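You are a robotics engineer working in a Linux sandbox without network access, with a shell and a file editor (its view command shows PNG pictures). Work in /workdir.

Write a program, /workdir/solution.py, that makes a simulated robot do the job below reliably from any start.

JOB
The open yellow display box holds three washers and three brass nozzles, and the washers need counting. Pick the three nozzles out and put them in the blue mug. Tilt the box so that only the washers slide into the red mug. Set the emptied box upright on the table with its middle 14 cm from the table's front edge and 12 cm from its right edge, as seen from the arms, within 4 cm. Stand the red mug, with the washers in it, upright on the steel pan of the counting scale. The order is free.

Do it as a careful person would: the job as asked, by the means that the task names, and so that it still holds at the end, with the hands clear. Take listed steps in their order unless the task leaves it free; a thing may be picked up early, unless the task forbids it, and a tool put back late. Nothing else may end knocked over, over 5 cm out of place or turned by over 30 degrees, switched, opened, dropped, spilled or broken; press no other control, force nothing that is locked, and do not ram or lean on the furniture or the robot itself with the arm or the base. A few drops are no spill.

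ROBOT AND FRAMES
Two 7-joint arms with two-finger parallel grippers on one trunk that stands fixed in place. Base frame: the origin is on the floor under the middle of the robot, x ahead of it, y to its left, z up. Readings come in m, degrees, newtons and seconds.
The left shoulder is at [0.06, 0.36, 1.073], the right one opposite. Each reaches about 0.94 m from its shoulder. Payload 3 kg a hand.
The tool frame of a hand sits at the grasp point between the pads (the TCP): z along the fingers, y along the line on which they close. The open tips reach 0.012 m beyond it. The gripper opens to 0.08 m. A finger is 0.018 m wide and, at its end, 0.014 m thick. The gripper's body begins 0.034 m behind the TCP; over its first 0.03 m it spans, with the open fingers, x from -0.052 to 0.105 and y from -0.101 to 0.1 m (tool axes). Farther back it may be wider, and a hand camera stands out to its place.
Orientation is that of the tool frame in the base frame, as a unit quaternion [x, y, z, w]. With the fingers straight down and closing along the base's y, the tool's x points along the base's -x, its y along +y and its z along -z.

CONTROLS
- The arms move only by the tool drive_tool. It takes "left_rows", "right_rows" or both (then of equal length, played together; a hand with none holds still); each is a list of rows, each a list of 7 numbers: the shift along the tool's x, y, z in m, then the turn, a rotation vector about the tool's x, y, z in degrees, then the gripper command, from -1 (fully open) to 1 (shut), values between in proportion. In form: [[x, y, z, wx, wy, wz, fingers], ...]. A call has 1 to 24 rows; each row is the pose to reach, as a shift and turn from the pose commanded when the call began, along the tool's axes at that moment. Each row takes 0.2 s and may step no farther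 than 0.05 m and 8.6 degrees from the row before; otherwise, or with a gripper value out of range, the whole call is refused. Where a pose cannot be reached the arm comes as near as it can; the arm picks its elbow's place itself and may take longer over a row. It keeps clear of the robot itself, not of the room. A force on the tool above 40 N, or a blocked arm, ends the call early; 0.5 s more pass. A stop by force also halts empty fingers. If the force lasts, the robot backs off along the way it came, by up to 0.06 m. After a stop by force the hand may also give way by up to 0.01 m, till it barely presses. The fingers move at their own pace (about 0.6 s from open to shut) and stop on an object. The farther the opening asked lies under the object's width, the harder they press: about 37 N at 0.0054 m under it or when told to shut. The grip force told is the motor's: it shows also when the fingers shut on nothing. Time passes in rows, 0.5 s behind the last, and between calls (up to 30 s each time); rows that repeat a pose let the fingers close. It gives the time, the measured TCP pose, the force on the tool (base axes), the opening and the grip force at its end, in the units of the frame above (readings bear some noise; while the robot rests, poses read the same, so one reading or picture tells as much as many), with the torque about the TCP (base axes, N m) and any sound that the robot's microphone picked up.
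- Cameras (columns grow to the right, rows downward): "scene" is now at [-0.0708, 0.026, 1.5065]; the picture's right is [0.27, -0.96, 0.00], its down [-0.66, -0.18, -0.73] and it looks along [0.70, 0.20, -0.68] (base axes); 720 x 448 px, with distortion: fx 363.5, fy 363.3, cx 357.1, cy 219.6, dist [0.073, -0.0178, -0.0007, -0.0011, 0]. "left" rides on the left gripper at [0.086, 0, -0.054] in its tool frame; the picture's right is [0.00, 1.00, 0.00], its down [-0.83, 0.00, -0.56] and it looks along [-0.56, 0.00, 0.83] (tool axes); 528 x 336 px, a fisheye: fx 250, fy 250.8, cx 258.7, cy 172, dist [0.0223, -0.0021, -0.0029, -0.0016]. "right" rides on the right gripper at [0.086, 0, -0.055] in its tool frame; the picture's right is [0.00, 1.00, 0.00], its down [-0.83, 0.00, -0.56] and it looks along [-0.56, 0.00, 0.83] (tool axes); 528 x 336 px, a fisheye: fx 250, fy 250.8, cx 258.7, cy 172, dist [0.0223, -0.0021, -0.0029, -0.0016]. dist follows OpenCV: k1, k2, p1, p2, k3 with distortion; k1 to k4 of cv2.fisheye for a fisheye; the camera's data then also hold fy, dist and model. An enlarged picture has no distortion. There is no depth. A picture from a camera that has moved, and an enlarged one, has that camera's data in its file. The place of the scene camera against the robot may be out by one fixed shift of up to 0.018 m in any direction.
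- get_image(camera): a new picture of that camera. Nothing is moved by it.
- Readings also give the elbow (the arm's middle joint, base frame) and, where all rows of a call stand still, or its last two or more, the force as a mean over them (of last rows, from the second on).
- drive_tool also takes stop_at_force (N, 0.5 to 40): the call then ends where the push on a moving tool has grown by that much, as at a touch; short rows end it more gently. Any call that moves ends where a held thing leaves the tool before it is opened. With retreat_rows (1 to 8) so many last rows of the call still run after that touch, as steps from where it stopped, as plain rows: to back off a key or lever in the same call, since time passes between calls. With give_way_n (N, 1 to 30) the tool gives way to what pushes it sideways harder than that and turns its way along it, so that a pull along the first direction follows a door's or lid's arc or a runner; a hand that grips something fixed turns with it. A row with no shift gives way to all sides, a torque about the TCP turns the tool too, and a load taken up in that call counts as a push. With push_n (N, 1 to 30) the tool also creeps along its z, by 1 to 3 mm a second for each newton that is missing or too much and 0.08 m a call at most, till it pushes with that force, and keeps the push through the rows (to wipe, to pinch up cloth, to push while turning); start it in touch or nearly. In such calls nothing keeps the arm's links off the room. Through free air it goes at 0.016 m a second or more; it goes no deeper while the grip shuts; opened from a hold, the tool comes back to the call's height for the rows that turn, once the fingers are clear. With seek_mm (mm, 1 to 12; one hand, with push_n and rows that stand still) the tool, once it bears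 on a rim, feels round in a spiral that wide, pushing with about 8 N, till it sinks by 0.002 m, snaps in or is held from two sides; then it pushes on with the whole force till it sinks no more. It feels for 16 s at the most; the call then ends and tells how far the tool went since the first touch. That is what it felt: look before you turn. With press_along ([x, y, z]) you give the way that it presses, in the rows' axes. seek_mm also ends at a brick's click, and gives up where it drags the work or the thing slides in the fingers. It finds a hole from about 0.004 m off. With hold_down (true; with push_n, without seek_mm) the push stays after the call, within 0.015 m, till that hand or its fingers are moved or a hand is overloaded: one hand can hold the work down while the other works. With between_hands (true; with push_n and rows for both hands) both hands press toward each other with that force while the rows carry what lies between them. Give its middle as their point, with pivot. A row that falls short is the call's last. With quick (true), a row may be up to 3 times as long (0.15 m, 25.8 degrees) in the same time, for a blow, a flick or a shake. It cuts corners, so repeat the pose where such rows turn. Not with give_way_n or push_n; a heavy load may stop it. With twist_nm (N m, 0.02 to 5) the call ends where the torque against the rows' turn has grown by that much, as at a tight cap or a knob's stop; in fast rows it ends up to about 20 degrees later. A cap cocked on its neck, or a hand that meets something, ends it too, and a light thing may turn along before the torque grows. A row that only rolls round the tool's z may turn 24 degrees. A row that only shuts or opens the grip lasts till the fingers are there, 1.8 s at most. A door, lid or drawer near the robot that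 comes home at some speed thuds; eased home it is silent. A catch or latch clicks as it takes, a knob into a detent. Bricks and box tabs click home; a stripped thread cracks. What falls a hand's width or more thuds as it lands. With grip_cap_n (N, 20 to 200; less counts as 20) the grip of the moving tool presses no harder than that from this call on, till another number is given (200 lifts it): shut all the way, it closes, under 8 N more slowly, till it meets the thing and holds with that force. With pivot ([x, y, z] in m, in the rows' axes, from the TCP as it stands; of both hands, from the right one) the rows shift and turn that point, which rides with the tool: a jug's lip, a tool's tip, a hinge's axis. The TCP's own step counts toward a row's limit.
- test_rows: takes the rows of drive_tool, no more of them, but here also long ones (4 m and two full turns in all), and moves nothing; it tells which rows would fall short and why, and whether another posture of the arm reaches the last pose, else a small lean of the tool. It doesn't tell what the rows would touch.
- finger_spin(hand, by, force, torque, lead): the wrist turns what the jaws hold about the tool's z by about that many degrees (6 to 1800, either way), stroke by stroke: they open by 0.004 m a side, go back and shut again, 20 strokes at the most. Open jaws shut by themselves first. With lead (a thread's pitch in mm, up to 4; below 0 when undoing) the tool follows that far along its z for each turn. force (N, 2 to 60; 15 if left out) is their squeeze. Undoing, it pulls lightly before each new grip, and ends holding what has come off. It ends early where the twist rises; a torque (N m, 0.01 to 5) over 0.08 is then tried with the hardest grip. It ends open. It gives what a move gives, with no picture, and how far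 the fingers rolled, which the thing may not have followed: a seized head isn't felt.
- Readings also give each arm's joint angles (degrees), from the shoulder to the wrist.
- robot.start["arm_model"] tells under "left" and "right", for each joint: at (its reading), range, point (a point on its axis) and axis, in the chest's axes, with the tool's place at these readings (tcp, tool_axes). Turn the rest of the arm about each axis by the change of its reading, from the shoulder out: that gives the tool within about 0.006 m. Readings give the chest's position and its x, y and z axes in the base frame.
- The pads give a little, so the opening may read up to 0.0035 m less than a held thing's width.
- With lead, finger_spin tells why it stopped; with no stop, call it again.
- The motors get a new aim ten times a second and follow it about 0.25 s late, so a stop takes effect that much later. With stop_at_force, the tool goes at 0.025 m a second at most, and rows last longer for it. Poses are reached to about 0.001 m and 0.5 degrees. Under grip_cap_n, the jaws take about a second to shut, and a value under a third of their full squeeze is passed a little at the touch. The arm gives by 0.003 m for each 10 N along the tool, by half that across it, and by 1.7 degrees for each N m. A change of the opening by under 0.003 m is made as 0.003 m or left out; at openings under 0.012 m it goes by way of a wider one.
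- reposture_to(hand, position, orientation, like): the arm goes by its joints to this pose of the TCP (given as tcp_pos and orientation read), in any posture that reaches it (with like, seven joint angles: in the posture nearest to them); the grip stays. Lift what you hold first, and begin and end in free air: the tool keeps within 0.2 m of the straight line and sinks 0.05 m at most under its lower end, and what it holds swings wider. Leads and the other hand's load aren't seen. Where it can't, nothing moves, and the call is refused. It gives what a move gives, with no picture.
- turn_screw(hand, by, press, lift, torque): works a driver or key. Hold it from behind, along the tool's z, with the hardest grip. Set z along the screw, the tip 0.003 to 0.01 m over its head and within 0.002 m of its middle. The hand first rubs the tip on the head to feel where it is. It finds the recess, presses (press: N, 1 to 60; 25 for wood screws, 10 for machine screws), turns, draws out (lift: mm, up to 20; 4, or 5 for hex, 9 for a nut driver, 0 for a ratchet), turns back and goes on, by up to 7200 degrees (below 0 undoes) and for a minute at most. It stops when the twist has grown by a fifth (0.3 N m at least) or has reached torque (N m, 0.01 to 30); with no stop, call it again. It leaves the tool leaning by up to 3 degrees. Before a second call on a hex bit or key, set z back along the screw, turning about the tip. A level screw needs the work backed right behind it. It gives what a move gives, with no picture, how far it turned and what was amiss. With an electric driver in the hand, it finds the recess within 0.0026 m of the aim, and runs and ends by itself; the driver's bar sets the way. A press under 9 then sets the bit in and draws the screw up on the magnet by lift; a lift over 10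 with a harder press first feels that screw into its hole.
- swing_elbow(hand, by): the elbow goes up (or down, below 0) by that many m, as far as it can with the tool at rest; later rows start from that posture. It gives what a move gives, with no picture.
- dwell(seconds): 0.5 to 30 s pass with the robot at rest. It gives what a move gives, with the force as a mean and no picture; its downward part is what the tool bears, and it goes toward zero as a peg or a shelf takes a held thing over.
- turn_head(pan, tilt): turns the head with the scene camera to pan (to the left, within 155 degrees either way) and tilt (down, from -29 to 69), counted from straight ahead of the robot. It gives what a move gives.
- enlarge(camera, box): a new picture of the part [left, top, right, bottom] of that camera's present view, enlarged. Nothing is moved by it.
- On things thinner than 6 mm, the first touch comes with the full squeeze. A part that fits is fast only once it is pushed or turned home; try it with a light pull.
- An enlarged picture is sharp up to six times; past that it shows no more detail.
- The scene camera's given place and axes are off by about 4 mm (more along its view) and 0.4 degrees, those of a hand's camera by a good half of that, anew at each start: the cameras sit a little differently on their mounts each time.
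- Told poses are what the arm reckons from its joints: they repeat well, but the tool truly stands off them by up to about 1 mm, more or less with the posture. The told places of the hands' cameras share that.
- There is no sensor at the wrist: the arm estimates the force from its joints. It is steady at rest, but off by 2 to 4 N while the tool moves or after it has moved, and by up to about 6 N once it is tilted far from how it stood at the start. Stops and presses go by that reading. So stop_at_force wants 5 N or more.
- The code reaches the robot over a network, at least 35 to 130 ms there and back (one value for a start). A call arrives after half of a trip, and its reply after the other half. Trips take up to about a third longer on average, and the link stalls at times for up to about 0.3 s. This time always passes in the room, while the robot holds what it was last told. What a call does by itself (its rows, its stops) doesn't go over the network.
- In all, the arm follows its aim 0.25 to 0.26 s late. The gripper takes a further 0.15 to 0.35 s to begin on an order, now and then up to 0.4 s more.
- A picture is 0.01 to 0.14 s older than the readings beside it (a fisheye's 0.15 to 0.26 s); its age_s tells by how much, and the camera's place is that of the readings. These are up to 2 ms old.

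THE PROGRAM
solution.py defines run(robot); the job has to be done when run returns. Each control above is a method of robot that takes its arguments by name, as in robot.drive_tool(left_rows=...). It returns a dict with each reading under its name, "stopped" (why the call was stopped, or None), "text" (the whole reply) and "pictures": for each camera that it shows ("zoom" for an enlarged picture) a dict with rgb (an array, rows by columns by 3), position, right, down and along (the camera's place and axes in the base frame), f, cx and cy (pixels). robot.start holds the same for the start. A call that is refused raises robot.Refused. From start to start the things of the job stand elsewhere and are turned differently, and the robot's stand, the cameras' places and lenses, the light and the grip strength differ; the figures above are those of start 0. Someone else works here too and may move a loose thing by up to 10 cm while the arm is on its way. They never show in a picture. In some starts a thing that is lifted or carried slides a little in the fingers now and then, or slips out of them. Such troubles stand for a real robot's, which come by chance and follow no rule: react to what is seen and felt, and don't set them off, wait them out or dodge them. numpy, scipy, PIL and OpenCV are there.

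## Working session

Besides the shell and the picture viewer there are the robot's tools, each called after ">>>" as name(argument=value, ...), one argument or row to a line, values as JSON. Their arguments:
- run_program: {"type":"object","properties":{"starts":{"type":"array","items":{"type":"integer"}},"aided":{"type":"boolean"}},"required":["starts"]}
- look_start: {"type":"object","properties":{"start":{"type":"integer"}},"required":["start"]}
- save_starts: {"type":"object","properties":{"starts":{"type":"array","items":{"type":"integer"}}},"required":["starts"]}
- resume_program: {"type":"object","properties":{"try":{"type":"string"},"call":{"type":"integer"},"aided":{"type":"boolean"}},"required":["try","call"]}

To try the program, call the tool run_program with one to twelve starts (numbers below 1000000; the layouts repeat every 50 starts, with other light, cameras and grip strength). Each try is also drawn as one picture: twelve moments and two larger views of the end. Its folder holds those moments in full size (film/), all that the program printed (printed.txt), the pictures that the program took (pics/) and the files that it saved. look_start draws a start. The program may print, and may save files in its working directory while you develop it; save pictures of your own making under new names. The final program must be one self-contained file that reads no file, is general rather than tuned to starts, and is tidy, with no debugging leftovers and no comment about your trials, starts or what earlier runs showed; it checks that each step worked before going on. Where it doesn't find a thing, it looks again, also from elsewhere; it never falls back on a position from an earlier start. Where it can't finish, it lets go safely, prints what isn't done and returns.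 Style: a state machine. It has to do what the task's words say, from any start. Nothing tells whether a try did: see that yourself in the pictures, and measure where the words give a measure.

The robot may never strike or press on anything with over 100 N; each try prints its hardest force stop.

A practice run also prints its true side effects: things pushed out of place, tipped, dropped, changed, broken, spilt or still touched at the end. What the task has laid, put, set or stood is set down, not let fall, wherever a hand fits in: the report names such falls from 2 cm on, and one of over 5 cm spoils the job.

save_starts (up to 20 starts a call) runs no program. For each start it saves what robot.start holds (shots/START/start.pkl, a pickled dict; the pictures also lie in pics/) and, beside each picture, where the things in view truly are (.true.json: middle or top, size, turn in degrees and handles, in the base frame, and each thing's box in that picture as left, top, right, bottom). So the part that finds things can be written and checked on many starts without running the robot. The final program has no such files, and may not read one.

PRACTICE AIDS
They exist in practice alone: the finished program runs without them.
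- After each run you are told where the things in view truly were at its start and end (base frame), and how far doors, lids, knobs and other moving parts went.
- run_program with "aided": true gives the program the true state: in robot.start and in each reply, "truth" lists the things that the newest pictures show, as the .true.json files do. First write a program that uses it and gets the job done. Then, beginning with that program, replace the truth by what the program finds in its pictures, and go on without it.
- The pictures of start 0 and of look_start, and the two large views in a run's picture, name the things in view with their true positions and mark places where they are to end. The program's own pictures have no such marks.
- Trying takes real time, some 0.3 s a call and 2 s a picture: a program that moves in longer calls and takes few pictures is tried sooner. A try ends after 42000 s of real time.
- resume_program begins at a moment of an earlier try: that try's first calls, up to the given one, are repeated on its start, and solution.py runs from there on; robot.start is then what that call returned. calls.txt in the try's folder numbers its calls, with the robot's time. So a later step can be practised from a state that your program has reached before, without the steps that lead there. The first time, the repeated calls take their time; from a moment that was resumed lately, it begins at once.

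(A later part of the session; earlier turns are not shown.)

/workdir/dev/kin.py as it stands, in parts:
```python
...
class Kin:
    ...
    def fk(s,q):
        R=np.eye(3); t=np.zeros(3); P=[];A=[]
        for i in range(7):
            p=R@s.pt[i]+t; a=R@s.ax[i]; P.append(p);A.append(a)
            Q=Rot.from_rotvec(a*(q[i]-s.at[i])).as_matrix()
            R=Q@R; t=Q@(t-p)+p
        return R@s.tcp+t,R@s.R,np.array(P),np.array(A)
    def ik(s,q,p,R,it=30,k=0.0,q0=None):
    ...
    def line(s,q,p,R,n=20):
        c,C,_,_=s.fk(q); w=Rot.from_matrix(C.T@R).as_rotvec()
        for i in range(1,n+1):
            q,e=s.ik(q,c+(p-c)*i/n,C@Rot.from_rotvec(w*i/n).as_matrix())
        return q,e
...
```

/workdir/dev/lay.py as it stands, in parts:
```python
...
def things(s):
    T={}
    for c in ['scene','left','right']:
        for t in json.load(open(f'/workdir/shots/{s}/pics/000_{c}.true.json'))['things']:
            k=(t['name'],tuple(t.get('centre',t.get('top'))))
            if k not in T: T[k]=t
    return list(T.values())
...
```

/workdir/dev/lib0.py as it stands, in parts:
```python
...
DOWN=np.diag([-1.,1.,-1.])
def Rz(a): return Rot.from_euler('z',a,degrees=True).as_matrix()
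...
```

```bash
cd /workdir/dev; cat > pourstudy.py <<'E'
from kin import *
import sys
A=np.array; K=Kin('right')
def rot(v,a): return Rot.from_rotvec(A(v,float)*a,degrees=True).as_matrix()
al=25
G={'G1':((-0.059,0.045),rot([1,0,0],-al)@Rz(90)@DOWN,(1,-1),90),
   'G5':((-0.059,-0.045),rot([1,0,0],al)@Rz(90)@DOWN,(1,1),90),
   'G3':((-0.03,-0.074),rot([0,1,0],-al)@DOWN,(1,1),0)}
def study(g,corner,mug,az):
    gp,Rg,c,y0=G[g]
    box=A([corner[0]+.38,corner[1]+.14,0.74])
    p=box+[*gp,0.04]
    q,e=K.line(K.at,p+[0,0,.1],Rz(y0)@DOWN,8); q,e=K.line(q,p,Rg,4); e0=e
    q,e=K.line(q,p+[0,0,.12],Rg,3)
    off=p-(box+[0.06*c[0],0.075*c[1],0.05]); dz=np.degrees(np.arctan2(c[1],c[0]))
    d=A([np.cos(np.radians(az)),np.sin(np.radians(az)),0]); ax=np.cross([0,0,1],d)
    def pose(th):
        Rb=rot(ax,th)@Rz(az-dz)
        L=A([*mug,0.83])-0.018*d+[0,0,max(0,0.05*np.cos(np.radians(th)))]
        return L+Rb@off,Rb@Rg
    p1=pose(0)[0]; p0=p+[0,0,.12]
    for t in np.linspace(0,1,13)[1:]: q,e=K.ik(q,p0+(p1-p0)*t,Rz((az-dz)*t)@Rg)
    em=max(e,e0); mar=99; st=0; el=9; wz=9
    for th in np.arange(0,126,5):
        q2,e=K.ik(q,*pose(th)); em=max(em,e); st=max(st,np.degrees(np.abs(q2-q).max())); q=q2
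        mar=min(mar,np.degrees(np.minimum(q-K.rng[:,0],K.rng[:,1]-q).min()))
        P=K.fk(q)[2]; el=min(el,P[3,2]); wz=min(wz,P[5,2])
    return em,mar,st,el,wz,np.degrees(q).round()
for corner,mug in [((.3,-.3),(.36,.11)),((.3,-.35),(.39,0)),((.35,-.3),(.54,-.04)),((.4,-.3),(.485,.044)),((.4,-.35),(.62,.18)),((.35,-.3),(.42,.26)),((.4,-.25),(.63,.05))]:
    azm=np.degrees(np.arctan2(mug[1]+.36,mug[0]-.06)); print('mug',mug,'D',round(np.hypot(mug[1]+.36,mug[0]-.06),2),'az',round(azm))
    for g,azs in [('G1',range(-105,1,15)),('G5',range(90,196,15)),('G3',range(90,196,15))]:
        out=[]
        for az in azs:
            em,mar,st,el,wz,q=study(g,corner,mug,az)
            out.append(f'{az}:'+('X' if em>1e-3 else f'm{mar:.0f} s{st:.0f} e{el:.2f} w{wz:.2f}'))
        print('  ',g,' | '.join(out))
E
time python3 pourstudy.py
```

```text
mug (0.36, 0.11) D 0.56 az 57
   G1 -105:X | -90:X | -75:m37 s10 e1.15 w0.99 | -60:m47 s6 e1.21 w0.98 | -45:m46 s5 e1.21 w0.98 | -30:m36 s5 e1.15 w0.97 | -15:m21 s8 e1.07 w0.95 | 0:X
   G5 90:X | 105:X | 120:X | 135:m30 s5 e1.12 w0.97 | 150:m39 s5 e1.19 w0.98 | 165:m47 s5 e1.22 w0.99 | 180:m39 s6 e1.17 w0.99 | 195:m26 s13 e1.12 w0.99
   G3 90:X | 105:m23 s9 e1.08 w0.96 | 120:m34 s7 e1.16 w0.97 | 135:m45 s7 e1.21 w0.98 | 150:m52 s7 e1.25 w0.99 | 165:m44 s7 e1.22 w0.99 | 180:m37 s9 e1.18 w0.99 | 195:m21 s13 e1.15 w1.00
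mug (0.39, 0) D 0.49 az 47
   G1 -105:m19 s10 e1.22 w1.00 | -90:m29 s8 e1.24 w1.00 | -75:m40 s7 e1.26 w0.99 | -60:m48 s6 e1.28 w0.99 | -45:m52 s6 e1.24 w0.98 | -30:m44 s6 e1.19 w0.98 | -15:m31 s7 e1.13 w0.97 | 0:X
   G5 90:X | 105:m14 s8 e1.09 w0.98 | 120:m25 s6 e1.16 w0.99 | 135:m34 s5 e1.21 w0.99 | 150:m42 s6 e1.26 w0.99 | 165:m43 s6 e1.26 w1.00 | 180:m33 s8 e1.23 w1.00 | 195:m22 s10 e1.21 w1.00
   G3 90:m9 s28 e1.14 w0.96 | 105:m14 s22 e1.19 w0.97 | 120:m28 s7 e1.17 w0.97 | 135:m36 s9 e1.26 w0.99 | 150:m37 s9 e1.27 w0.99 | 165:m29 s10 e1.24 w0.99 | 180:m19 s14 e1.21 w1.00 | 195:m9 s25 e1.19 w1.00
mug (0.54, -0.04) D 0.58 az 34
   G1 -105:X | -90:m37 s9 e1.15 w0.99 | -75:m49 s5 e1.21 w0.98 | -60:m41 s5 e1.18 w0.97 | -45:m25 s6 e1.09 w0.96 | -30:X | -15:X | 0:X
   G5 90:X | 105:X | 120:m37 s4 e1.15 w0.97 | 135:m47 s5 e1.21 w0.98 | 150:m40 s6 e1.17 w0.99 | 165:X | 180:X | 195:X
   G3 90:m30 s7 e1.11 w0.96 | 105:m43 s6 e1.18 w0.97 | 120:m52 s6 e1.23 w0.98 | 135:m49 s7 e1.24 w0.99 | 150:m42 s8 e1.20 w0.99 | 165:m30 s12 e1.16 w1.00 | 180:m11 s21 e1.12 w1.00 | 195:X
mug (0.485, 0.044) D 0.59 az 44
   G1 -105:X | -90:X | -75:m38 s8 e1.16 w0.98 | -60:m44 s5 e1.20 w0.97 | -45:m33 s5 e1.14 w0.96 | -30:X | -15:X | 0:X
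   G5 90:X | 105:X | 120:m19 s10 e1.05 w0.95 | 135:m39 s4 e1.16 w0.98 | 150:m43 s5 e1.19 w0.98 | 165:m31 s10 e1.13 w0.99 | 180:X | 195:X
   G3 90:X | 105:m33 s7 e1.13 w0.97 | 120:m45 s6 e1.19 w0.98 | 135:m53 s6 e1.24 w0.98 | 150:m45 s7 e1.22 w0.99 | 165:m38 s9 e1.18 w0.99 | 180:m24 s14 e1.14 w1.00 | 195:X
mug (0.62, 0.18) D 0.78 az 44
   G1 -105:X | -90:X | -75:X | -60:X | -45:X | -30:X | -15:X | 0:X
   G5 90:X | 105:X | 120:X | 135:X | 150:X | 165:X | 180:X | 195:X
   G3 90:X | 105:X | 120:X | 135:X | 150:X | 165:X | 180:X | 195:X
mug (0.42, 0.26) D 0.72 az 60
   G1 -105:X | -90:X | -75:X | -60:X | -45:X | -30:X | -15:X | 0:X
   G5 90:X | 105:X | 120:X | 135:X | 150:X | 165:X | 180:X | 195:X
   G3 90:X | 105:X | 120:X | 135:X | 150:m35 s4 e1.14 w0.97 | 165:m22 s8 e1.09 w0.98 | 180:X | 195:X
mug (0.63, 0.05) D 0.7 az 36
   G1 -105:X | -90:X | -75:X | -60:X | -45:X | -30:X | -15:X | 0:X
   G5 90:X | 105:X | 120:X | 135:X | 150:X | 165:X | 180:X | 195:X
   G3 90:X | 105:X | 120:m32 s4 e1.12 w0.96 | 135:m34 s5 e1.15 w0.98 | 150:X | 165:X | 180:X | 195:X
real	0m12.993s
user	0m12.979s
sys	0m0.041s
```

```bash
cd /workdir/dev; cat > pourstudy.py <<'E'
from kin import *
import sys,itertools
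A=np.array
def rot(v,a): return Rot.from_rotvec(A(v,float)*a,degrees=True).as_matrix()
al=25
def grasp(wall,side,yaw):
    n=A({'near':(-1,0),'far':(1,0),'left':(0,1),'right':(0,-1)}[wall]); t=A([-n[1],n[0]])*side
    half=A([.06,.075]); gp=n*(half-.001)+t*(half-.03)
    R=rot(np.cross([0,0,1],[*t,0]),al)@Rz(yaw)@DOWN
    return gp,R,-(n+t),yaw
def study(K,G,corner,mug,az,th0=50):
    gp,Rg,c,y0=G
    box=A([corner[0]+.12,corner[1]+.12,0.74])
    p=box+[*gp,0.04]
    q,e=K.line(K.at,p+[0,0,.1],Rz(y0/2)@DOWN,8);q,e=K.line(q,p+[0,0,.1],Rz(y0)@DOWN,4); q,e=K.line(q,p,Rg,4); em=e
    q,e=K.line(q,p+[0,0,.12],Rg,3)
    off=p-(box+[0.06*c[0],0.075*c[1],0.05]); dz=np.degrees(np.arctan2(c[1],c[0]))
    turn=(az-dz+180)%360-180
    d=A([np.cos(np.radians(az)),np.sin(np.radians(az)),0]); ax=np.cross([0,0,1],[*c/np.sqrt(2),0])
    def pose(th):
        Rb=Rz(turn)@rot(ax,th)
        L=A([*mug,0.83])-0.018*d+[0,0,max(0,0.05*np.cos(np.radians(th)))]
        return L+Rb@off,Rb@Rg
    p1=pose(th0)[0]; p0=p+[0,0,.12]
    path=[(p0+(p1-p0)*t,Rz(turn*t)@rot(ax,th0*t)@Rg) for t in np.linspace(0,1,21)[1:]]+[pose(t) for t in np.arange(th0,126,5)]
    mar=99; st=0; el=9; wz=9
    for ps in path:
        q2,e=K.ik(q,*ps); em=max(em,e); st=max(st,np.degrees(np.abs(q2-q).max())); q=q2
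        if em>1e-3: break
        mar=min(mar,np.degrees(np.minimum(q-K.rng[:,0],K.rng[:,1]-q).min()))
        P=K.fk(q)[2]; el=min(el,P[3,2]); wz=min(wz,P[5,2])
    return em,mar,st,el,wz,np.degrees(q).round()
cases=[((.3,-.3),(.36,.11)),((.3,-.35),(.39,0)),((.35,-.3),(.54,-.04)),((.4,-.3),(.485,.044)),((.4,-.35),(.62,.18)),((.35,-.3),(.42,.26)),((.4,-.25),(.63,.05))]
h=sys.argv[1]; K=Kin(h)
for wall in ['near','left','right','far']:
  for side in (1,-1):
    for yaw in ((90,-90) if wall in('near','far') else (0,180 if h=='right' else -180)):
        G=grasp(wall,side,yaw); out=[]
        for corner,mug in cases:
            ok=[]
            for az in range(-180,180,15):
                em,mar,st,el,wz,q=study(K,G,corner,mug,az)
                if em<1e-3 and mar>15 and st<14 and el>1.1: ok.append(az)
            out.append(','.join(map(str,ok)) or '-')
            if not ok and len(out)<3: break
        if '-' not in out[:2]: print(h,wall,side,yaw,'camup' if G[1][2,0]>0 else 'camdown',' | '.join(out),flush=True)
E
(python3 pourstudy.py left > l.txt & python3 pourstudy.py right > r.txt; wait); cat l.txt r.txt
```

```text
left near 1 -90 camup -45,-15,0,15,30,45,60,75,90 | 15,30,45,60,75,90,105 | -120,60,75,90 | -120,-105,45,60,75,90,105,120 | - | -15,0,15,30,45,60,75,90,105 | -105,75,90,105,120
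left near -1 90 camup -120,-105 | -150,-135 | -165,-150 | -150,-135,-120 | - | -90 | -150,-135
left near -1 -90 camdown -165,-150,-135,-120,-105,-90 | -180,-165,-150,-135,-120,15,30,45,60 | -180,-165,-150,-135,30,45,60,165 | -180,-165,-150,-135,-120,15,30,45,60,165 | -180,-165,-150,-135,-120,-105,45,60,75,90 | -120,-105,-90,-75,-60 | -180,-165,-150,-135,45,60,75,165
left left 1 0 camdown -150,-135,-120,-105,-90,-75,-60,-45,-30,-15,0,15,30 | -165,-150,-135,-120,-105,-90,15 | -165,-150,-135,-120 | -150,-135,-120,-105,-90,30 | -135,-120,-105,-90 | -120,-105,-90,-15,0,15,30,45 | -150,-135,-120,-105
left left 1 -180 camup -120,-105,-60,-45,-30,-15,0,15,30,45,60,75 | -135,-120,-105,-90,15,30,45,60,75,90 | -120,45,60,75,90,105 | -120,-105,-90,30,45,60,75,90,105,120 | -90,60,75,90,105,120 | -15,0,15,30,45,60,75,90 | 60,75,90,105,120
left left -1 -180 camdown -150,-120,-105,-90,-75,-60,-45,-30,-15,0,15,30 | -180,-165,-150,-135,-120,-15,0,15,30,165 | -180,-165,-150,-135,30,165 | -180,-165,-150,-135,-120,-105,15,30 | -180,-165,-150,-135,-120,-105 | -105,-90,-75,-60,-45,-30,-15 | -180,-165,-150,-135,-120,165
left right -1 0 camdown 0,15,30,45,60,75 | -15,0,15,30,45,60 | 45,60 | 15,30,45,60,75 | 45,60,75,90 | 75,90 | 60,75
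left far 1 90 camup 45,60,75,90 | 45,60,75,90,105 | 60,75,90,105,120 | 45,60,75,90,105,120 | 75,90,105,120,135,150 | 45,60,75,90,105 | 75,90,105,120
left far 1 -90 camdown -45,-30,-15,0,15 | -165,-150,-135,-120,-105,-90,-75,15 | -165,-150,-135,-120,-105 | -150,-135,-120,-105,-90,-75 | -135,-120,-105,-90,-75 | -15,0,15,30 | -150,-135,-120,-105
right near -1 90 camup -90,-75,-60,-45,-30,120 | -105,-90,-75,-60,-45,-30,-15,75,90,105,120 | -120,-105,-90,-75,-60,105,120 | -105,-90,-75,-60,-45,105,120 | - | -75,-60 | -105,-90,-75
right left -1 0 camup -75,-60,-45,-30,-15 | -90,-75,-60,-45,-30,-15 | -105,-90,-75,-60,-45 | -90,-75,-60,-45 | - | - | -
right right 1 180 camdown -180,-165,-150,-135,-45,-30,-15,0,135,150,165 | -180,-165,-45,-30,-15,0,15,105,120,135,150,165 | -180,-165,-45,-30,120,135,150,165 | -180,-165,-150,-45,-30,-15,120,135,150,165 | - | -180,-165,-150,-135,-45,-30,165 | -180,-165,135,150,165
right far 1 90 camup -45,135,150 | -45 | -60,120,135 | -45,135,150 | - | -180 | 150
right far -1 90 camdown -180,135,150,165 | 135,150,165 | 90,105,120,135,150 | 105,120,135,150,165 | 135,150,165 | -180,150,165 | 120,135,150
right far -1 -90 camup -60 | -105,-90,-75,-60 | -75,-60 | -60 | - | - | -
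```

```bash
mkdir -p /workdir/src; cd /workdir/src; cat > a_head.py <<'E'
"""Sort the yellow display box: nozzles to the blue mug, washers to the red mug on the scale.

The right arm brings the box forward to where the left arm reaches it. The left arm picks
the nozzles out, pours the washers over a corner of the box, sets the box on its mark and
carries the red mug to the scale. Lengths are in metres and angles in degrees, in the base
frame unless said otherwise.
"""
from dataclasses import dataclass
from itertools import product

import cv2
import numpy as np
from scipy.optimize import least_squares
from scipy.spatial.transform import Rotation

# Sizes of the furniture and the things.
TABLE_Z = 0.74
BOX_HALF = np.array([0.06, 0.075])
BOX_HEIGHT, BOX_FLOOR, BOX_WALL = 0.05, 0.004, 0.002
MUG_RADIUS, MUG_INNER, MUG_HEIGHT, MUG_FLOOR, MUG_HANDLE = 0.043, 0.037, 0.08, 0.004, 0.075
PAN_HALF = np.array([0.085, 0.125])
PAN_Z, PAN_LIP = 0.82, 0.008
SCALE_HALF, SCALE_AHEAD = np.array([0.165, 0.155]), 0.055
NOZZLE_LENGTH, NOZZLE_HEX, NOZZLE_RADIUS = 0.045, 0.014, 0.012
WASHER_RADIUS, WASHER_THICK = 0.012, 0.003

# What the job asks for.
COUNT = 3
BOX_MARK = np.array([0.14, 0.12])

UP = np.array([0.0, 0.0, 1.0])
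FINGERS_DOWN = np.diag([-1.0, 1.0, -1.0])
CAMERA_IN_TOOL = np.array([0.086, 0.0, -0.054])
CAMERA_SLANT = 34.0
FULL_OPENING = 0.08


class Setback(Exception):
    """A step did not work out; the state machine looks again and goes on from what it sees."""


# ---------------------------------------------------------------- geometry

def rotation(axis, degrees):
    """Rotation matrix about a unit axis."""
    x, y, z = axis
    cross = np.array([[0, -z, y], [z, 0, -x], [-y, x, 0]])
    angle = np.radians(degrees)
    return np.eye(3) + np.sin(angle) * cross + (1 - np.cos(angle)) * cross @ cross


def heading(degrees):
    """Level unit vector(s) in the given direction(s)."""
    angle = np.radians(degrees)
    return np.stack([np.cos(angle), np.sin(angle), np.zeros_like(angle)], axis=-1)


def bearing(vector):
    return float(np.degrees(np.arctan2(vector[1], vector[0])))


def wrapped(degrees, middle=0.0, period=360.0):
    return (degrees - middle + period / 2) % period - period / 2 + middle


def at_height(point, z):
    return np.array([point[0], point[1], z])


def level_distance(a, b):
    return float(np.hypot(a[0] - b[0], a[1] - b[1]))


def grid(xs, ys, zs):
    return np.array(list(product(xs, ys, zs)), float)


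@dataclass
class Pose:
    """A frame: its origin, and its axes as columns."""
    point: np.ndarray
    axes: np.ndarray

    def __matmul__(self, other):
        return Pose(self.point + self.axes @ other.point, self.axes @ other.axes)

    def inverse(self):
        return Pose(-self.axes.T @ self.point, self.axes.T)

    def place(self, local):
        return np.asarray(local) @ self.axes.T + self.point

    def shifted(self, by):
        return Pose(self.point + by, self.axes)

    @property
    def yaw(self):
        return bearing(self.axes[:, 0])


def upright(point, yaw):
    return Pose(np.asarray(point, float), rotation(UP, yaw))


def tool_pose(point, yaw, lean=0.0):
    """Fingers down with the camera looking along yaw; a positive lean raises the camera."""
    return Pose(np.asarray(point, float), rotation(UP, yaw) @ rotation((0, 1, 0), lean) @ FINGERS_DOWN)


def view_pose(target, yaw, height, slant):
    """Tool pose whose camera sees the target from that height, slanting, clear of the fingers."""
    tool = tool_pose(np.zeros(3), yaw, CAMERA_SLANT - 8 - slant)
    camera = target + height * (UP - np.tan(np.radians(slant)) * heading(yaw))
    return tool.shifted(camera - tool.place(CAMERA_IN_TOOL))


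def eased(count):
    """Fractions of a path that start and end slowly; the largest step is under 1.5 / count."""
    t = np.arange(1, count + 1) / count
    return t * t * (3 - 2 * t)


# ---------------------------------------------------------------- things and room

@dataclass
class Mug:
    foot: np.ndarray
    handle: float = None

    @property
    def rim(self):
        return self.foot + MUG_HEIGHT * UP

    def solids(self):
        if self.handle is None:
            return [Solid(self.rim, (0, 0), 0, MUG_HANDLE)]
        middle = self.rim + (MUG_RADIUS + MUG_HANDLE) / 2 * heading(self.handle)
        return [Solid(self.rim, (0, 0), 0, MUG_RADIUS),
                Solid(middle, ((MUG_HANDLE - MUG_RADIUS) / 2, 0.008), self.handle)]


@dataclass
class Nozzle:
    """The middle of its hexagon, on the surface under it; for a lying one, where its tip points."""
    foot: np.ndarray
    lying: float = None

    def solids(self):
        if self.lying is None:
            return [Solid(self.foot + NOZZLE_HEX * UP, (0, 0), 0, NOZZLE_RADIUS),
                    Solid(self.foot + NOZZLE_LENGTH * UP, (0, 0), 0, NOZZLE_RADIUS / 2)]
        middle = self.foot + (NOZZLE_LENGTH - NOZZLE_HEX) / 2 * heading(self.lying)
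        return [Solid(middle + 2 * NOZZLE_RADIUS * UP, (NOZZLE_LENGTH / 2, NOZZLE_RADIUS), self.lying)]


@dataclass
class Solid:
    """An upright block, grown by a radius, that reaches down from its top."""
    top: np.ndarray
    half: tuple
    yaw: float
    radius: float = 0.0

    def distance(self, points):
        local = (points - self.top) @ rotation(UP, self.yaw)
        out = np.abs(local[:, :2]) - self.half
        aside = np.linalg.norm(np.maximum(out, 0), axis=1) + np.minimum(out.max(axis=1), 0) - self.radius
        return np.maximum(aside, local[:, 2])


def box_solids(box):
    walls = []
    for axis, sign in product((0, 1), (-1, 1)):
        middle, half = np.array([0, 0, BOX_HEIGHT]), BOX_HALF.copy()
        middle[axis], half[axis] = sign * (BOX_HALF[axis] - BOX_WALL / 2), BOX_WALL / 2
        walls.append(Solid(box.place(middle), half, box.yaw))
    return walls


def scale_solid(pan):
    return Solid(pan.place([-SCALE_AHEAD, 0, PAN_LIP]), SCALE_HALF, pan.yaw)


def clearance(points, solids):
    return min((float(solid.distance(points).min()) for solid in solids), default=1.0)


def finger_points(opening):
    """Points on the two fingers, in tool axes."""
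    profile = [(0.012, 0, 0.014), (0.004, 0, 0.014), (-0.005, 0, 0.014), (-0.012, 0.006, 0.019),
               (-0.02, 0.012, 0.024), (-0.034, 0.012, 0.024)]
    return np.array([(x, side * (opening / 2 + y), z) for z, inner, outer in profile
                     for x, y, side in product((-0.01, 0, 0.01), np.linspace(inner, outer, 4), (-1, 1))])


HAND_POINTS = np.vstack([
    grid((-0.022, 0, 0.022), np.linspace(-0.101, 0.101, 15), (-0.034,)),
    grid((-0.03, 0.03), np.linspace(-0.101, 0.101, 9), (-0.06, -0.1)),
    grid((-0.055,), (-0.018, 0.018), (-0.045, -0.086)),
    grid((0.075, 0.09, 0.108), (-0.018, 0.018), (-0.047, -0.085)),
    grid((-0.045, 0, 0.045), (-0.045, 0, 0.045), (-0.15, -0.22, -0.29))])
BOX_POINTS = np.array([(x, y, z) for x, y, z in grid(np.linspace(-1, 1, 9), np.linspace(-1, 1, 9), (0, 0.5, 1))
                       if max(abs(x), abs(y)) == 1]) * [*BOX_HALF, BOX_HEIGHT]

E
cat > b_arm.py <<'E'
# ---------------------------------------------------------------- the arms

class Linkage:
    """The joints of one arm, to foresee whether and in what posture it follows a path."""

    def __init__(self, model, chest):
        self.rest = np.array(model["at"], float)
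        self.low, self.high = np.array(model["range"], float).T
        self.points = chest.place(model["point"])
        axes = np.array(model["axis"]) @ chest.axes.T
        self.axes = axes / np.linalg.norm(axes, axis=1, keepdims=True)
        self.tool = chest @ Pose(np.array(model["tcp"]),
                                 Rotation.from_matrix(np.transpose(model["tool_axes"])).as_matrix())

    def forward(self, angles):
        turned, moved = np.eye(3), np.zeros(3)
        points, axes = [], []
        for point, axis, angle in zip(self.points, self.axes, angles - self.rest):
            points.append(turned @ point + moved)
            axes.append(turned @ axis)
            turned = turned @ rotation(axis, angle)
            moved = points[-1] - turned @ point
        return Pose(moved, turned) @ self.tool, np.array(points), np.array(axes)

    def solve(self, angles, goal):
        """The nearest joint angles that reach the goal, or None."""
        for _ in range(12):
            tool, points, axes = self.forward(angles)
            off = goal.axes @ tool.axes.T
            error = np.r_[goal.point - tool.point, 0.15 * (off - off.T)[[2, 0, 1], [1, 2, 0]]]
            if error @ error < 0.001 ** 2:
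                return angles
            jacobian = np.vstack([np.cross(axes, tool.point - points).T, 0.3 * axes.T])
            step = np.degrees(jacobian.T @ np.linalg.solve(jacobian @ jacobian.T + 1e-4 * np.eye(6), error))
            angles = np.clip(angles + step * min(1, 12 / np.abs(step).max()), self.low, self.high)
        return None

    def follow(self, angles, path):
        """The last angles and the ease of the path: degrees to spare at the joints' ends, less jerks."""
        ease = 90.0
        for goal in path:
            after = self.solve(angles, goal)
            if after is None:
                return None, -np.inf
            spare = np.minimum(after - self.low, self.high - after).min()
            ease = min(ease, spare, 60 - 2 * np.abs(after - angles).max())
            angles = after
        return angles, ease


class Arm:
    TRAVEL_Z = TABLE_Z + 0.17

    def __init__(self, robot, name, state):
        self.robot, self.name, self.state = robot, name, state
        chest = Pose(np.array(robot.start["chest position"]), np.transpose(robot.start["chest axes"]))
        self.linkage = Linkage(robot.start["arm_model"][name], chest)
        self.shoulder = self.linkage.points[0]
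        self.side = 1 if name == "left" else -1
        self.opening = self.width
        self.holding = False

    @property
    def pose(self):
        return Pose(np.array(self.state[self.name + "_tcp_pos"]),
                    Rotation.from_quat(self.state[self.name + "_orientation"]).as_matrix())

    @property
    def angles(self):
        return np.array(self.state[self.name + "_joint angles"], float)

    @property
    def width(self):
        return self.state[self.name + "_gripper_width"]

    def outward(self, point):
        return bearing(point - self.shoulder)

    # Paths

    def yaw_and_tilt(self, pose):
        """Splits an orientation into a yaw within the wrist's travel and the tilt that remains."""
        turn = pose.axes @ FINGERS_DOWN
        yaw = np.degrees(np.arctan2(turn[1, 0] - turn[0, 1], turn[0, 0] + turn[1, 1]))
        yaw = wrapped(yaw, self.outward(pose.point) - 45 * self.side)
        return yaw, Rotation.from_matrix(rotation(UP, -yaw) @ turn).as_rotvec(degrees=True)

    def line(self, start, goal, pace=1.0):
        (yaw0, tilt0), (yaw1, tilt1) = self.yaw_and_tilt(start), self.yaw_and_tilt(goal)
        turn = abs(yaw1 - yaw0) + np.linalg.norm(tilt1 - tilt0)
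        steps = max(np.linalg.norm(goal.point - start.point) / 0.045, turn / 8) / pace
        return [Pose(start.point + t * (goal.point - start.point),
                     rotation(UP, yaw0 + t * (yaw1 - yaw0))
                     @ Rotation.from_rotvec(tilt0 + t * (tilt1 - tilt0), degrees=True).as_matrix() @ FINGERS_DOWN)
                for t in eased(int(1.5 * steps) + 1)]

    def through(self, goals, pace=1.0, start=None):
        path = [start or self.pose]
        for goal in goals:
            path += self.line(path[-1], goal, pace)
        return path[1:]

    def route(self, goal, pace=1.0, start=None):
        """A path to the goal that crosses the table above everything on it."""
        start = start or self.pose
        ends = [end.shifted((self.TRAVEL_Z - end.point[2]) * UP)
                for end in (start, goal) if end.point[2] < self.TRAVEL_Z - 0.005]
        return self.through(ends + [goal], pace, start)

    def ease(self, path):
        return self.linkage.follow(self.angles, path)[1]

    def easiest(self, goals):
        """The first of the goals that the arm reaches with ease, else the easiest, else None."""
        best, best_ease = None, 3.0
        for goal in goals:
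            ease = self.ease(self.route(goal))
            if ease > 15:
                return goal
            if ease > best_ease:
                best, best_ease = goal, ease
        return best

    # Motion

    def drive(self, rows, **options):
        fingers = 1 - 2 * self.opening / FULL_OPENING
        rows = [[*map(float, row), float(fingers)] for row in rows]
        reply = self.robot.drive_tool(**{self.name + "_rows": rows}, **options)
        self.state.update(reply)
        if self.holding and self.width < 0.001:
            self.holding = False
            raise Setback(f"the {self.name} hand lost what it held")
        return reply["stopped"]

    def play(self, path, **options):
        """Drives along the path and tells whether it was stopped."""
        path = path + path[-1:]
        calls = -(-len(path) // 24)
        size = -(-len(path) // calls)
        for first in range(0, len(path), size):
            base = self.pose.inverse()
            steps = [base @ pose for pose in path[first:first + size]]
            rows = [np.r_[step.point, Rotation.from_matrix(step.axes).as_rotvec(degrees=True)] for step in steps]
            if self.drive(limited(rows), **options):
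                return True
            miss = self.pose.inverse() @ path[first:first + size][-1]
            if np.linalg.norm(miss.point) > 0.008 or np.trace(miss.axes) < 1 + 2 * np.cos(np.radians(4)):
                raise Setback(f"the {self.name} arm fell short")
        return False

    def follow(self, path):
        if self.play(path):
            raise Setback(f"the {self.name} arm was stopped on its way")

    def move(self, goal, pace=1.0):
        self.follow(self.line(self.pose, goal, pace))

    def go(self, goal, pace=1.0):
        self.follow(self.route(goal, pace))

    def feel(self, goal):
        """Moves slowly toward the goal and tells whether it touched something on the way."""
        return self.play(self.line(self.pose, goal, 0.5), stop_at_force=6)

    def open(self, opening):
        self.holding = False
        if abs(opening - self.opening) > 0.001:
            self.opening = opening
            self.drive([np.zeros(6)] * 2)

    def grasp(self, thinnest, thickest):
        self.opening = 0.0
        self.drive([np.zeros(6)] * 6, grip_cap_n=40)
        if not thinnest <= self.width <= thickest:
            raise Setback(f"the {self.name} hand shut to {self.width * 1000:.1f} mm and does not hold the thing")
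        self.holding = True

    # Camera

    def picture(self):
        return Picture(self.robot.get_image(camera=self.name)["pictures"][self.name])

    def close_up(self, wide, points):
        """An enlarged picture of the part of a wide one that shows the points."""
        pixels = wide.project(points)
        low = np.clip(pixels.min(axis=0), 0, wide.size - 20)
        high = np.clip(pixels.max(axis=0), low + 20, wide.size)
        reply = self.robot.enlarge(camera=self.name, box=[int(v) for v in (*low, *high)])
        return Picture(reply["pictures"]["zoom"])


def limited(rows):
    """The rows, each held back as far as needed to stay within the step that a row may make."""
    kept = [np.zeros(6)]
    for row in rows:
        step = row - kept[-1]
        turn = (Rotation.from_rotvec(kept[-1][3:], degrees=True).inv()
                * Rotation.from_rotvec(row[3:], degrees=True)).magnitude()
        excess = max(np.linalg.norm(step[:3]) / 0.049, np.degrees(turn) / 8.4, 1.0)
        kept.append(kept[-1] + step / excess)
    return kept[1:]


E
cat > c_pic.py <<'E'
# ---------------------------------------------------------------- pictures

class Picture:
    def __init__(self, data):
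        self.rgb = np.asarray(data["rgb"], np.float32)
        self.size = np.array(self.rgb.shape[1::-1])
        self.position = np.array(data["position"], float)
        self.axes = np.array([data["right"], data["down"], data["along"]], float)
        self.focal = np.array([data["f"], data.get("fy", data["f"])])
        self.centre = np.array([data["cx"], data["cy"]])
        self.fisheye = data.get("model") == "fisheye"
        self.dist = np.array(data.get("dist", np.zeros(5)), float)

    def project(self, points):
        """Pixels (column, row) of points of any array shape; far outside for those out of view."""
        x, y, z = np.moveaxis((np.asarray(points) - self.position) @ self.axes.T, -1, 0)
        radius = np.maximum(np.hypot(x, y), 1e-9)
        angle = np.arctan2(radius, z)
        if self.fisheye:
            bent = angle * np.polyval([*self.dist[::-1], 1], angle ** 2)
        else:
            plane = np.tan(np.minimum(angle, 1.1))
            bent = plane * np.polyval([*self.dist[1::-1], 1], plane ** 2)
        bent = np.where(angle < 1.06, bent, 50.0)
        return np.stack([x, y], axis=-1) * (bent / radius)[..., None] * self.focal + self.centre

    def sample(self, points, image=None, outside=np.nan):
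        """Values of the image (the colours if none is given) where the points show."""
        image = self.rgb if image is None else image
        pixels = self.project(points).astype(np.float32)
        flat = pixels.reshape(-1, 2)
        padded = np.resize(flat, (-(-len(flat) // 256), 256, 2))
        values = cv2.remap(image, padded, None, cv2.INTER_LINEAR, borderMode=cv2.BORDER_REPLICATE)
        values = values.reshape(-1, *image.shape[2:])[:len(flat)]
        values[((flat < 0) | (flat > self.size - 1)).any(axis=1)] = outside
        return values.reshape(*pixels.shape[:-1], *image.shape[2:])


E
```

```text
(no output)
```

```bash
cd /workdir/src; cat > e_job.py <<'E'
# ---------------------------------------------------------------- grips and paths for the things

@dataclass
class WallGrip:
    """The tool in the box's frame, and the signs of the corner that lies opposite."""
    tool: Pose
    corner: np.ndarray


def wall_grips(for_pouring):
    """Pinches on a wall: in its middle to carry, or near its end and leaning off the spout to pour."""
    for wall, side in product((0, 90, 180, 270), (-90, 90)):
        out, along = heading(wall).round(), heading(wall + side).round()
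        half = np.r_[BOX_HALF, 0]
        point = out * (half - BOX_WALL / 2) + (BOX_HEIGHT - 0.011) * UP + for_pouring * along * (half - 0.03)
        yield WallGrip(tool_pose(point, wall - side, -15 * for_pouring), -(out + along))


class Pour:
    """Poses of the box that tilt it over one corner, with that corner's lip over the mug."""
    READY, BRINK, EMPTY = 50, 80, 122

    def __init__(self, corner, mug, toward):
        self.lip = corner * np.r_[BOX_HALF, 0] + BOX_HEIGHT * UP
        self.hinge = heading(bearing(corner) + 90)
        self.yaw = toward - bearing(corner)
        self.spot = mug.rim - 0.02 * heading(toward)
        self.toward = toward

    def box_at(self, tilt, spot=None, yaw=None):
        axes = rotation(UP, self.yaw if yaw is None else yaw) @ rotation(self.hinge, tilt)
        cosine = np.cos(np.radians(tilt))
        height = self.spot[2] + 0.011 + cosine * (BOX_HEIGHT + 0.008 if cosine > 0 else 0.014)
        return Pose(at_height(self.spot if spot is None else spot, height) - axes @ self.lip, axes)

    def approach(self, box):
        """From level above the box's place to the first tilt at the mug."""
        start = box.place(self.lip)
        turn = wrapped(self.yaw - box.yaw)
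        steps = max(level_distance(start, self.spot) / 0.02, np.hypot(turn, self.READY) / 4)
        return [self.box_at(self.READY * t, start + t * (self.spot - start), box.yaw + t * turn)
                for t in np.r_[0, eased(int(1.5 * steps) + 1)]]

    def tilting(self, first, last, step):
        return [self.box_at(tilt) for tilt in np.linspace(first, last, int(abs(last - first) / step) + 1)]


def hand_clearance(tool, opening, solids):
    return clearance(tool.place(np.vstack([finger_points(opening), HAND_POINTS])), solids)


# ---------------------------------------------------------------- the job

class Job:
    MOST_SETBACKS = 12

    def __init__(self, robot):
        self.robot = robot
        state = robot.dwell(seconds=0.5)
        self.left, self.right = Arm(robot, "left", state), Arm(robot, "right", state)
        self.corner = self.pan = self.box = None
        self.mugs = {"red": None, "blue": None}
        self.nozzles_in = 0

    def run(self):
        state = self.survey
        while state:
            print("state", state.__name__, self.left.state["clock"])
            state = state()

    def solids(self, but=()):
        parts = {"scale": [scale_solid(self.pan)], "box": box_solids(self.box),
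                 **{colour: mug.solids() for colour, mug in self.mugs.items()}}
        return [solid for name, part in parts.items() if name not in but for solid in part]

    def other(self, arm):
        return self.right if arm is self.left else self.left

    def park(self, arm):
        goal = tool_pose([0.42, 0.5 * arm.side, 1.12], 0)
        if np.linalg.norm(arm.pose.point - goal.point) > 0.02:
            arm.go(goal)

    def view(self, arm, target, height, slant, yaws=None):
        outward = arm.outward(target)
        yaws = yaws or [outward + turn * arm.side for turn in (0, -45, -90, 45, -135, -180)]
        goal = arm.easiest(view_pose(target, yaw, height, slant) for yaw in yaws)
        arm.open(FULL_OPENING)
        arm.go(goal)
        return arm.picture()

    def survey(self):
        self.right.go(tool_pose([0.5, -0.2, 1.08], 0, 15))
        self.left.go(tool_pose([0.5, 0.25, 1.08], 0, 15))
        pictures = [self.right.picture(), self.left.picture()]
        self.robot.get_image(camera="scene")
        self.corner = find_corner(pictures[0])
        self.box = find_box(pictures[0])
        self.mugs = {colour: find_mug(pictures[1], colour) for colour in self.mugs}
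        self.left.go(tool_pose([0.68, 0.17, 1.08], 0, 5))
        self.pan = find_pan(self.left.picture())
        return self.fetch_box

    def work_spot(self):
        best, best_score = None, -np.inf
        for x, y in product(np.arange(0.09, 0.3, 0.01), np.arange(0.11, 0.3, 0.01)):
            spot = upright(self.corner.place([x, y, 0]), self.corner.yaw)
            reach = level_distance(spot.point, self.left.shoulder)
            room = clearance(spot.place(BOX_POINTS), self.solids(but=["box"]))
            score = min(room, 0.14) - 3 * max(reach - 0.73, 0) - 0.1 * np.hypot(x - 0.17, y - 0.12)
            if score > best_score:
                best, best_score = spot, score
        return best

    def take_box(self, arm, grip):
        arm.open(0.03)
        arm.go((self.box @ grip.tool).shifted(0.08 * UP))
        self.box = find_box(arm.picture(), self.box)
        tool = self.box @ grip.tool
        arm.follow(arm.through([tool.shifted(0.04 * UP), tool], 0.6))
        arm.grasp(0.001, 0.006)
        arm.picture()

    def set_down(self, arm, tool, opening):
        arm.move(tool.shifted(0.01 * UP), 0.5)
        touched = arm.feel(tool.shifted(-0.008 * UP))
        print("set down", touched, arm.pose.point - tool.point)
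        arm.open(opening)
        arm.move(arm.pose.shifted(0.08 * UP))

    def fetch_box(self):
        arm = self.right
        self.park(self.left)
        self.box = find_box(self.view(arm, self.box.place(BOX_HEIGHT * UP), 0.22, 15, [90, 45, 135]), self.box)
        spot = self.work_spot()
        best, best_score = None, -np.inf
        for grip in wall_grips(False):
            start, end = self.box @ grip.tool, spot @ grip.tool
            room = min(hand_clearance(tool, 0.03, self.solids(but=["box"])) for tool in (start, end))
            ease = arm.ease(arm.route(start) + arm.line(start, end))
            score = min(room, 0.03) * 1000 + min(ease, 30) - 100 * np.hypot(*grip.tool.point[:2])
            if score > best_score:
                best, best_score = grip, score
        self.take_box(arm, best)
        end = spot @ best.tool
        arm.follow(arm.through([arm.pose.shifted(0.015 * UP), end.shifted(0.015 * UP)], 0.5))
        arm.picture()
        self.set_down(arm, end, 0.03)
        self.box = spot
        self.park(arm)
        return self.move_nozzle

    def move_nozzle(self):
        arm = self.left
        wide = self.view(arm, self.box.place(BOX_HEIGHT * UP), 0.2, 15, [-90, -135, -45])
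        self.box = find_box(wide, self.box)
        nozzles = find_nozzles(arm.close_up(wide, self.box.place(BOX_POINTS)), self.box)
        if not nozzles:
            return self.pour
        best, best_score = None, -np.inf
        for nozzle, yaw in product(nozzles, range(-180, 60, 15)):
            tool = tool_pose(nozzle.foot + 0.035 * UP, yaw)
            solids = self.solids() + [s for other in nozzles if other is not nozzle for s in other.solids()]
            near = clearance(tool.place(finger_points(0.03)), solids)
            room = clearance(tool.place(HAND_POINTS), solids)
            score = min(near, 0.015) + min(room, 0.02) - 1e-5 * abs(yaw + 90) + 0.01 * nozzle.foot[1]
            if score > best_score:
                best, best_score = (nozzle, yaw), score
        nozzle, yaw = best
        arm.open(0.03)
        arm.go(tool_pose(nozzle.foot + 0.1 * UP, yaw))
        nozzle = min(find_nozzles(arm.picture(), self.box), key=lambda n: level_distance(n.foot, nozzle.foot))
        tool = tool_pose(nozzle.foot + 0.035 * UP, yaw)
        arm.follow(arm.through([tool.shifted(0.04 * UP), tool], 0.6))
        arm.grasp(0.004, 0.014)
        print("nozzle width", arm.width)
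        arm.picture()
        mug = self.mugs["blue"]
        slot = [-60, 180, 60][self.nozzles_in]
        yaw = wrapped(slot, -60, 180)
        lean = -6 * np.cos(np.radians(slot - yaw))
        z = mug.rim[2] + 0.06
        try:
            arm.follow(arm.through([tool_pose(at_height(tool.point, z), best[1]), tool_pose(at_height(mug.rim, z), yaw)], 0.7))
        except Setback as trouble:
            print("TROUBLE", trouble, arm.state["stopped"], arm.pose.point)
            self.view(arm, at_height(arm.pose.point, TABLE_Z), 0.3, 15)
            return self.move_nozzle
        mug = self.mugs["blue"] = find_mug(arm.picture(), "blue", mug)
        tool = tool_pose(mug.rim + 0.006 * heading(slot), yaw, lean)
        tool = tool.shifted(0.029 * tool.axes[:, 2])
        arm.follow(arm.through([tool.shifted(0.075 * UP), tool.shifted(0.045 * UP)], 0.6))
        touched = arm.feel(tool)
        print("in mug", touched, arm.pose.point - tool.point, arm.width)
        arm.open(arm.width + 0.008)
        arm.move(arm.pose.shifted(0.08 * UP), 0.6)
        self.nozzles_in += 1
        wide = self.view(arm, mug.rim, 0.15, 8)
        arm.close_up(wide, mug.rim + MUG_RADIUS * heading(np.arange(0, 360, 45)))
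        return self.move_nozzle

    def plan_pour(self, arm, grips):
        mug, solids = self.mugs["red"], self.solids(but=["box"])
        best, best_score = None, -np.inf
        for grip in grips:
            tool = self.box @ grip.tool
            room = hand_clearance(tool, 0.03, solids)
            angles, ease = arm.linkage.follow(arm.angles, arm.route(tool) + arm.line(tool, tool.shifted(0.1 * UP)))
            if room < 0.005 or angles is None:
                continue
            for turn in (-90, -105, -75, -120, -60, 90, 105, 75, 120):
                pour = Pour(grip.corner, mug, arm.outward(mug.foot) + turn)
                path = [box @ grip.tool for box in pour.approach(self.box)[::2] + pour.tilting(pour.READY, pour.EMPTY, 6)]
                free = min(clearance(pose.place(HAND_POINTS), solids) for pose in path[::2])
                score = (min(ease, arm.linkage.follow(angles, path)[1], 40) + 1000 * min(room, free, 0.025)
                         - 0.03 * abs(wrapped(pour.yaw - self.box.yaw)) - 10 * (turn > 0))
                if score > best_score:
                    best, best_score = (grip, pour), score
        print("pour plan", best_score, best[0].tool.point, best[1].toward)
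        return best

    def pour(self):
        arm = self.left
        self.mugs["red"] = find_mug(self.view(arm, self.mugs["red"].rim, 0.17, 25), "red", self.mugs["red"])
        mug = self.mugs["red"]
        grip, pour = self.plan_pour(arm, wall_grips(True))
        self.take_box(arm, grip)
        path = [box @ grip.tool for box in pour.approach(self.box)]
        arm.follow(arm.line(arm.pose, path[0], 0.5) + path[1:])
        arm.picture()
        arm.follow([box @ grip.tool for box in pour.tilting(pour.READY, pour.BRINK, 4)])
        print("brink", arm.angles)
        arm.picture()
        self.robot.get_image(camera="scene")
        self.right.go(tool_pose([0.6, -0.3, 1.15], 75, -10))
        self.right.close_up(self.right.picture(), mug.rim + 0.1 * heading(np.arange(0, 360, 45)))
        for first, last in ((80, 98), (98, 104), (104, 110), (110, 116), (116, 122)):
            arm.follow([box @ grip.tool for box in pour.tilting(first, last, 1.5)])
            print("tilt", last, arm.angles, arm.state.get("heard"))
        arm.picture()
        self.park(self.right)
        mark = upright(self.corner.place(np.r_[BOX_MARK, 0]), self.box.yaw)
        back = pour.tilting(pour.EMPTY, pour.READY, 5) + pour.approach(mark)[::-1]
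        arm.follow([box @ grip.tool for box in back])
        arm.picture()
        self.set_down(arm, mark @ grip.tool, 0.03)
        self.box = mark
        wide = self.view(arm, self.box.place(BOX_HEIGHT * UP), 0.2, 15, [-90, -135, -45])
        arm.close_up(wide, self.box.place(BOX_POINTS))
        wide = self.view(arm, mug.rim, 0.15, 3)
        arm.close_up(wide, mug.rim + MUG_RADIUS * heading(np.arange(0, 360, 45)))
        return self.carry_mug

    def carry_mug(self):
        arm = self.left
        mug = self.mugs["red"] = find_mug(self.view(arm, self.mugs["red"].rim, 0.17, 25), "red", self.mugs["red"])
        solids = self.solids(but=["red"])
        best, best_score = None, -np.inf
        for at, side in product(range(0, 360, 15), (-90, 90)):
            if abs(wrapped(at - mug.handle)) < 45:
                continue
            tool = tool_pose(mug.rim + 0.039 * heading(at) - 0.012 * UP, at + side)
            score = (1000 * min(hand_clearance(tool, 0.03, solids), 0.03) + min(arm.ease(arm.route(tool)), 30)
                     - 0.05 * abs(wrapped(at - arm.outward(self.pan.point) - 180)) - 0.05 * abs(wrapped(at + side + 90)))
            if score > best_score:
                best, best_score = (at, side), score
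        at, side = best
        grip = tool_pose(0.039 * heading(at) + (MUG_HEIGHT - 0.012) * UP, at + side)
        arm.open(0.03)
        arm.go(grip.shifted(mug.foot + 0.08 * UP))
        mug = find_mug(arm.picture(), "red", mug)
        tool = grip.shifted(mug.foot)
        arm.follow(arm.through([tool.shifted(0.04 * UP), tool], 0.6))
        arm.grasp(0.002, 0.009)
        arm.picture()
        lifted = tool.shifted(0.105 * UP)
        outward = arm.outward(self.pan.point)
        ends = [upright(self.pan.point - back * heading(outward), wrapped(outward + 180 + turn - at)) @ grip
                for back in (0, 0.015, 0.03) for turn in (0, 30, -30, 60, -60)]
        end = next(end for end in ends if arm.ease(arm.through([lifted, end.shifted(0.025 * UP), end])) > 15)
        arm.follow(arm.through([lifted, end.shifted(0.025 * UP)], 0.5))
        arm.picture()
        self.set_down(arm, end, 0.03)
        wide = self.view(arm, (end @ grip.inverse()).point + MUG_HEIGHT * UP, 0.15, 25)
        self.park(arm)
        return None


def run(robot):
    Job(robot).run()
E
cat > ../dev/aid_truth.py <<'E'
# truth-based perception for development
TRUTH = {}
def _all(name): return [t for t in TRUTH['now'] if t['name'] == name]
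def _mug(t):
    h = np.array(t['handles'][0]) - t['centre']; a = bearing(h)
    return Mug(at_height(np.array(t['centre']) - 0.016 * heading(a), t['foot_top_z'][0]), a)
def find_corner(pic): return upright(at_height(np.array(TRUTH['packing table']['centre']) - [0.5, 0.82, 0], TABLE_Z), 0)
def find_box(pic, near=None):
    t = TRUTH['display box']; return upright(at_height(t['centre'], TABLE_Z), wrapped(t['yaw'] + 90, 0, 180))
def find_pan(pic): return upright(TRUTH['scale pan']['top'], 0)
def find_mug(pic, colour, near=None):
    if near is None:
        m = sorted((_mug(t) for t in TRUTH['start'] if t['name'] == 'enamel mug'), key=lambda m: m.foot[1])
        return m[colour == 'blue']
    return min((_mug(t) for t in _all('enamel mug')), key=lambda m: level_distance(m.foot, near.foot))
def find_nozzles(pic, box):
    return [Nozzle(at_height(t['centre'], t['foot_top_z'][0])) for t in _all('glue nozzle') if level_distance(t['centre'], box.point) < 0.09]
E
cat > ../dev/aid_log.py <<'E'


# development wrapper: logs every call with the truth
import pickle as _pickle
TRUTH = globals().get('TRUTH', {})
class _Proxy:
    def __init__(s, robot):
        s._r = robot; s.start = robot.start; s.Refused = robot.Refused; s.log = []; s.state = None
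        TRUTH['start'] = robot.start.get('truth'); s._note('start', {}, robot.start)
    def _note(s, name, kw, r):
        if 'truth' in r:
            TRUTH['now'] = r['truth']
            for t in r['truth']: TRUTH[t['name']] = t
        import inspect
        who = [f.function for f in inspect.stack(0)[2:9]]
        s.log.append(dict(call=name, kw=kw, who=who, **{k: v for k, v in r.items() if k not in ('pictures', 'arm_model')},
                          pics={c: {k: v for k, v in p.items() if k != 'rgb'} for c, p in r.get('pictures', {}).items()}))
        if name != 'start':
            m = [l[:130] for l in r['text'].split('\n') if name not in ('get_image', 'enlarge') and not l.startswith(('left_', 'right_', 'chest', 'head', 'clock')) and 'allow' not in l and 'as much as was asked' not in l]
            if m: print('   note', len(s.log) - 1, r.get('clock'), m)
    def __getattr__(s, name):
        def call(**kw):
            r = getattr(s._r, name)(**kw); s._note(name, kw, r); return r
        return call
_run = run
def run(robot):
    p = _Proxy(robot)
    try: _run(p)
    finally: _pickle.dump(p.log, open('log.pkl', 'wb'))
E
cd ..; cat src/a_head.py src/b_arm.py src/c_pic.py dev/aid_truth.py src/e_job.py dev/aid_log.py > solution.py; python3 -c "import solution"
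```

```text
(no output)
```

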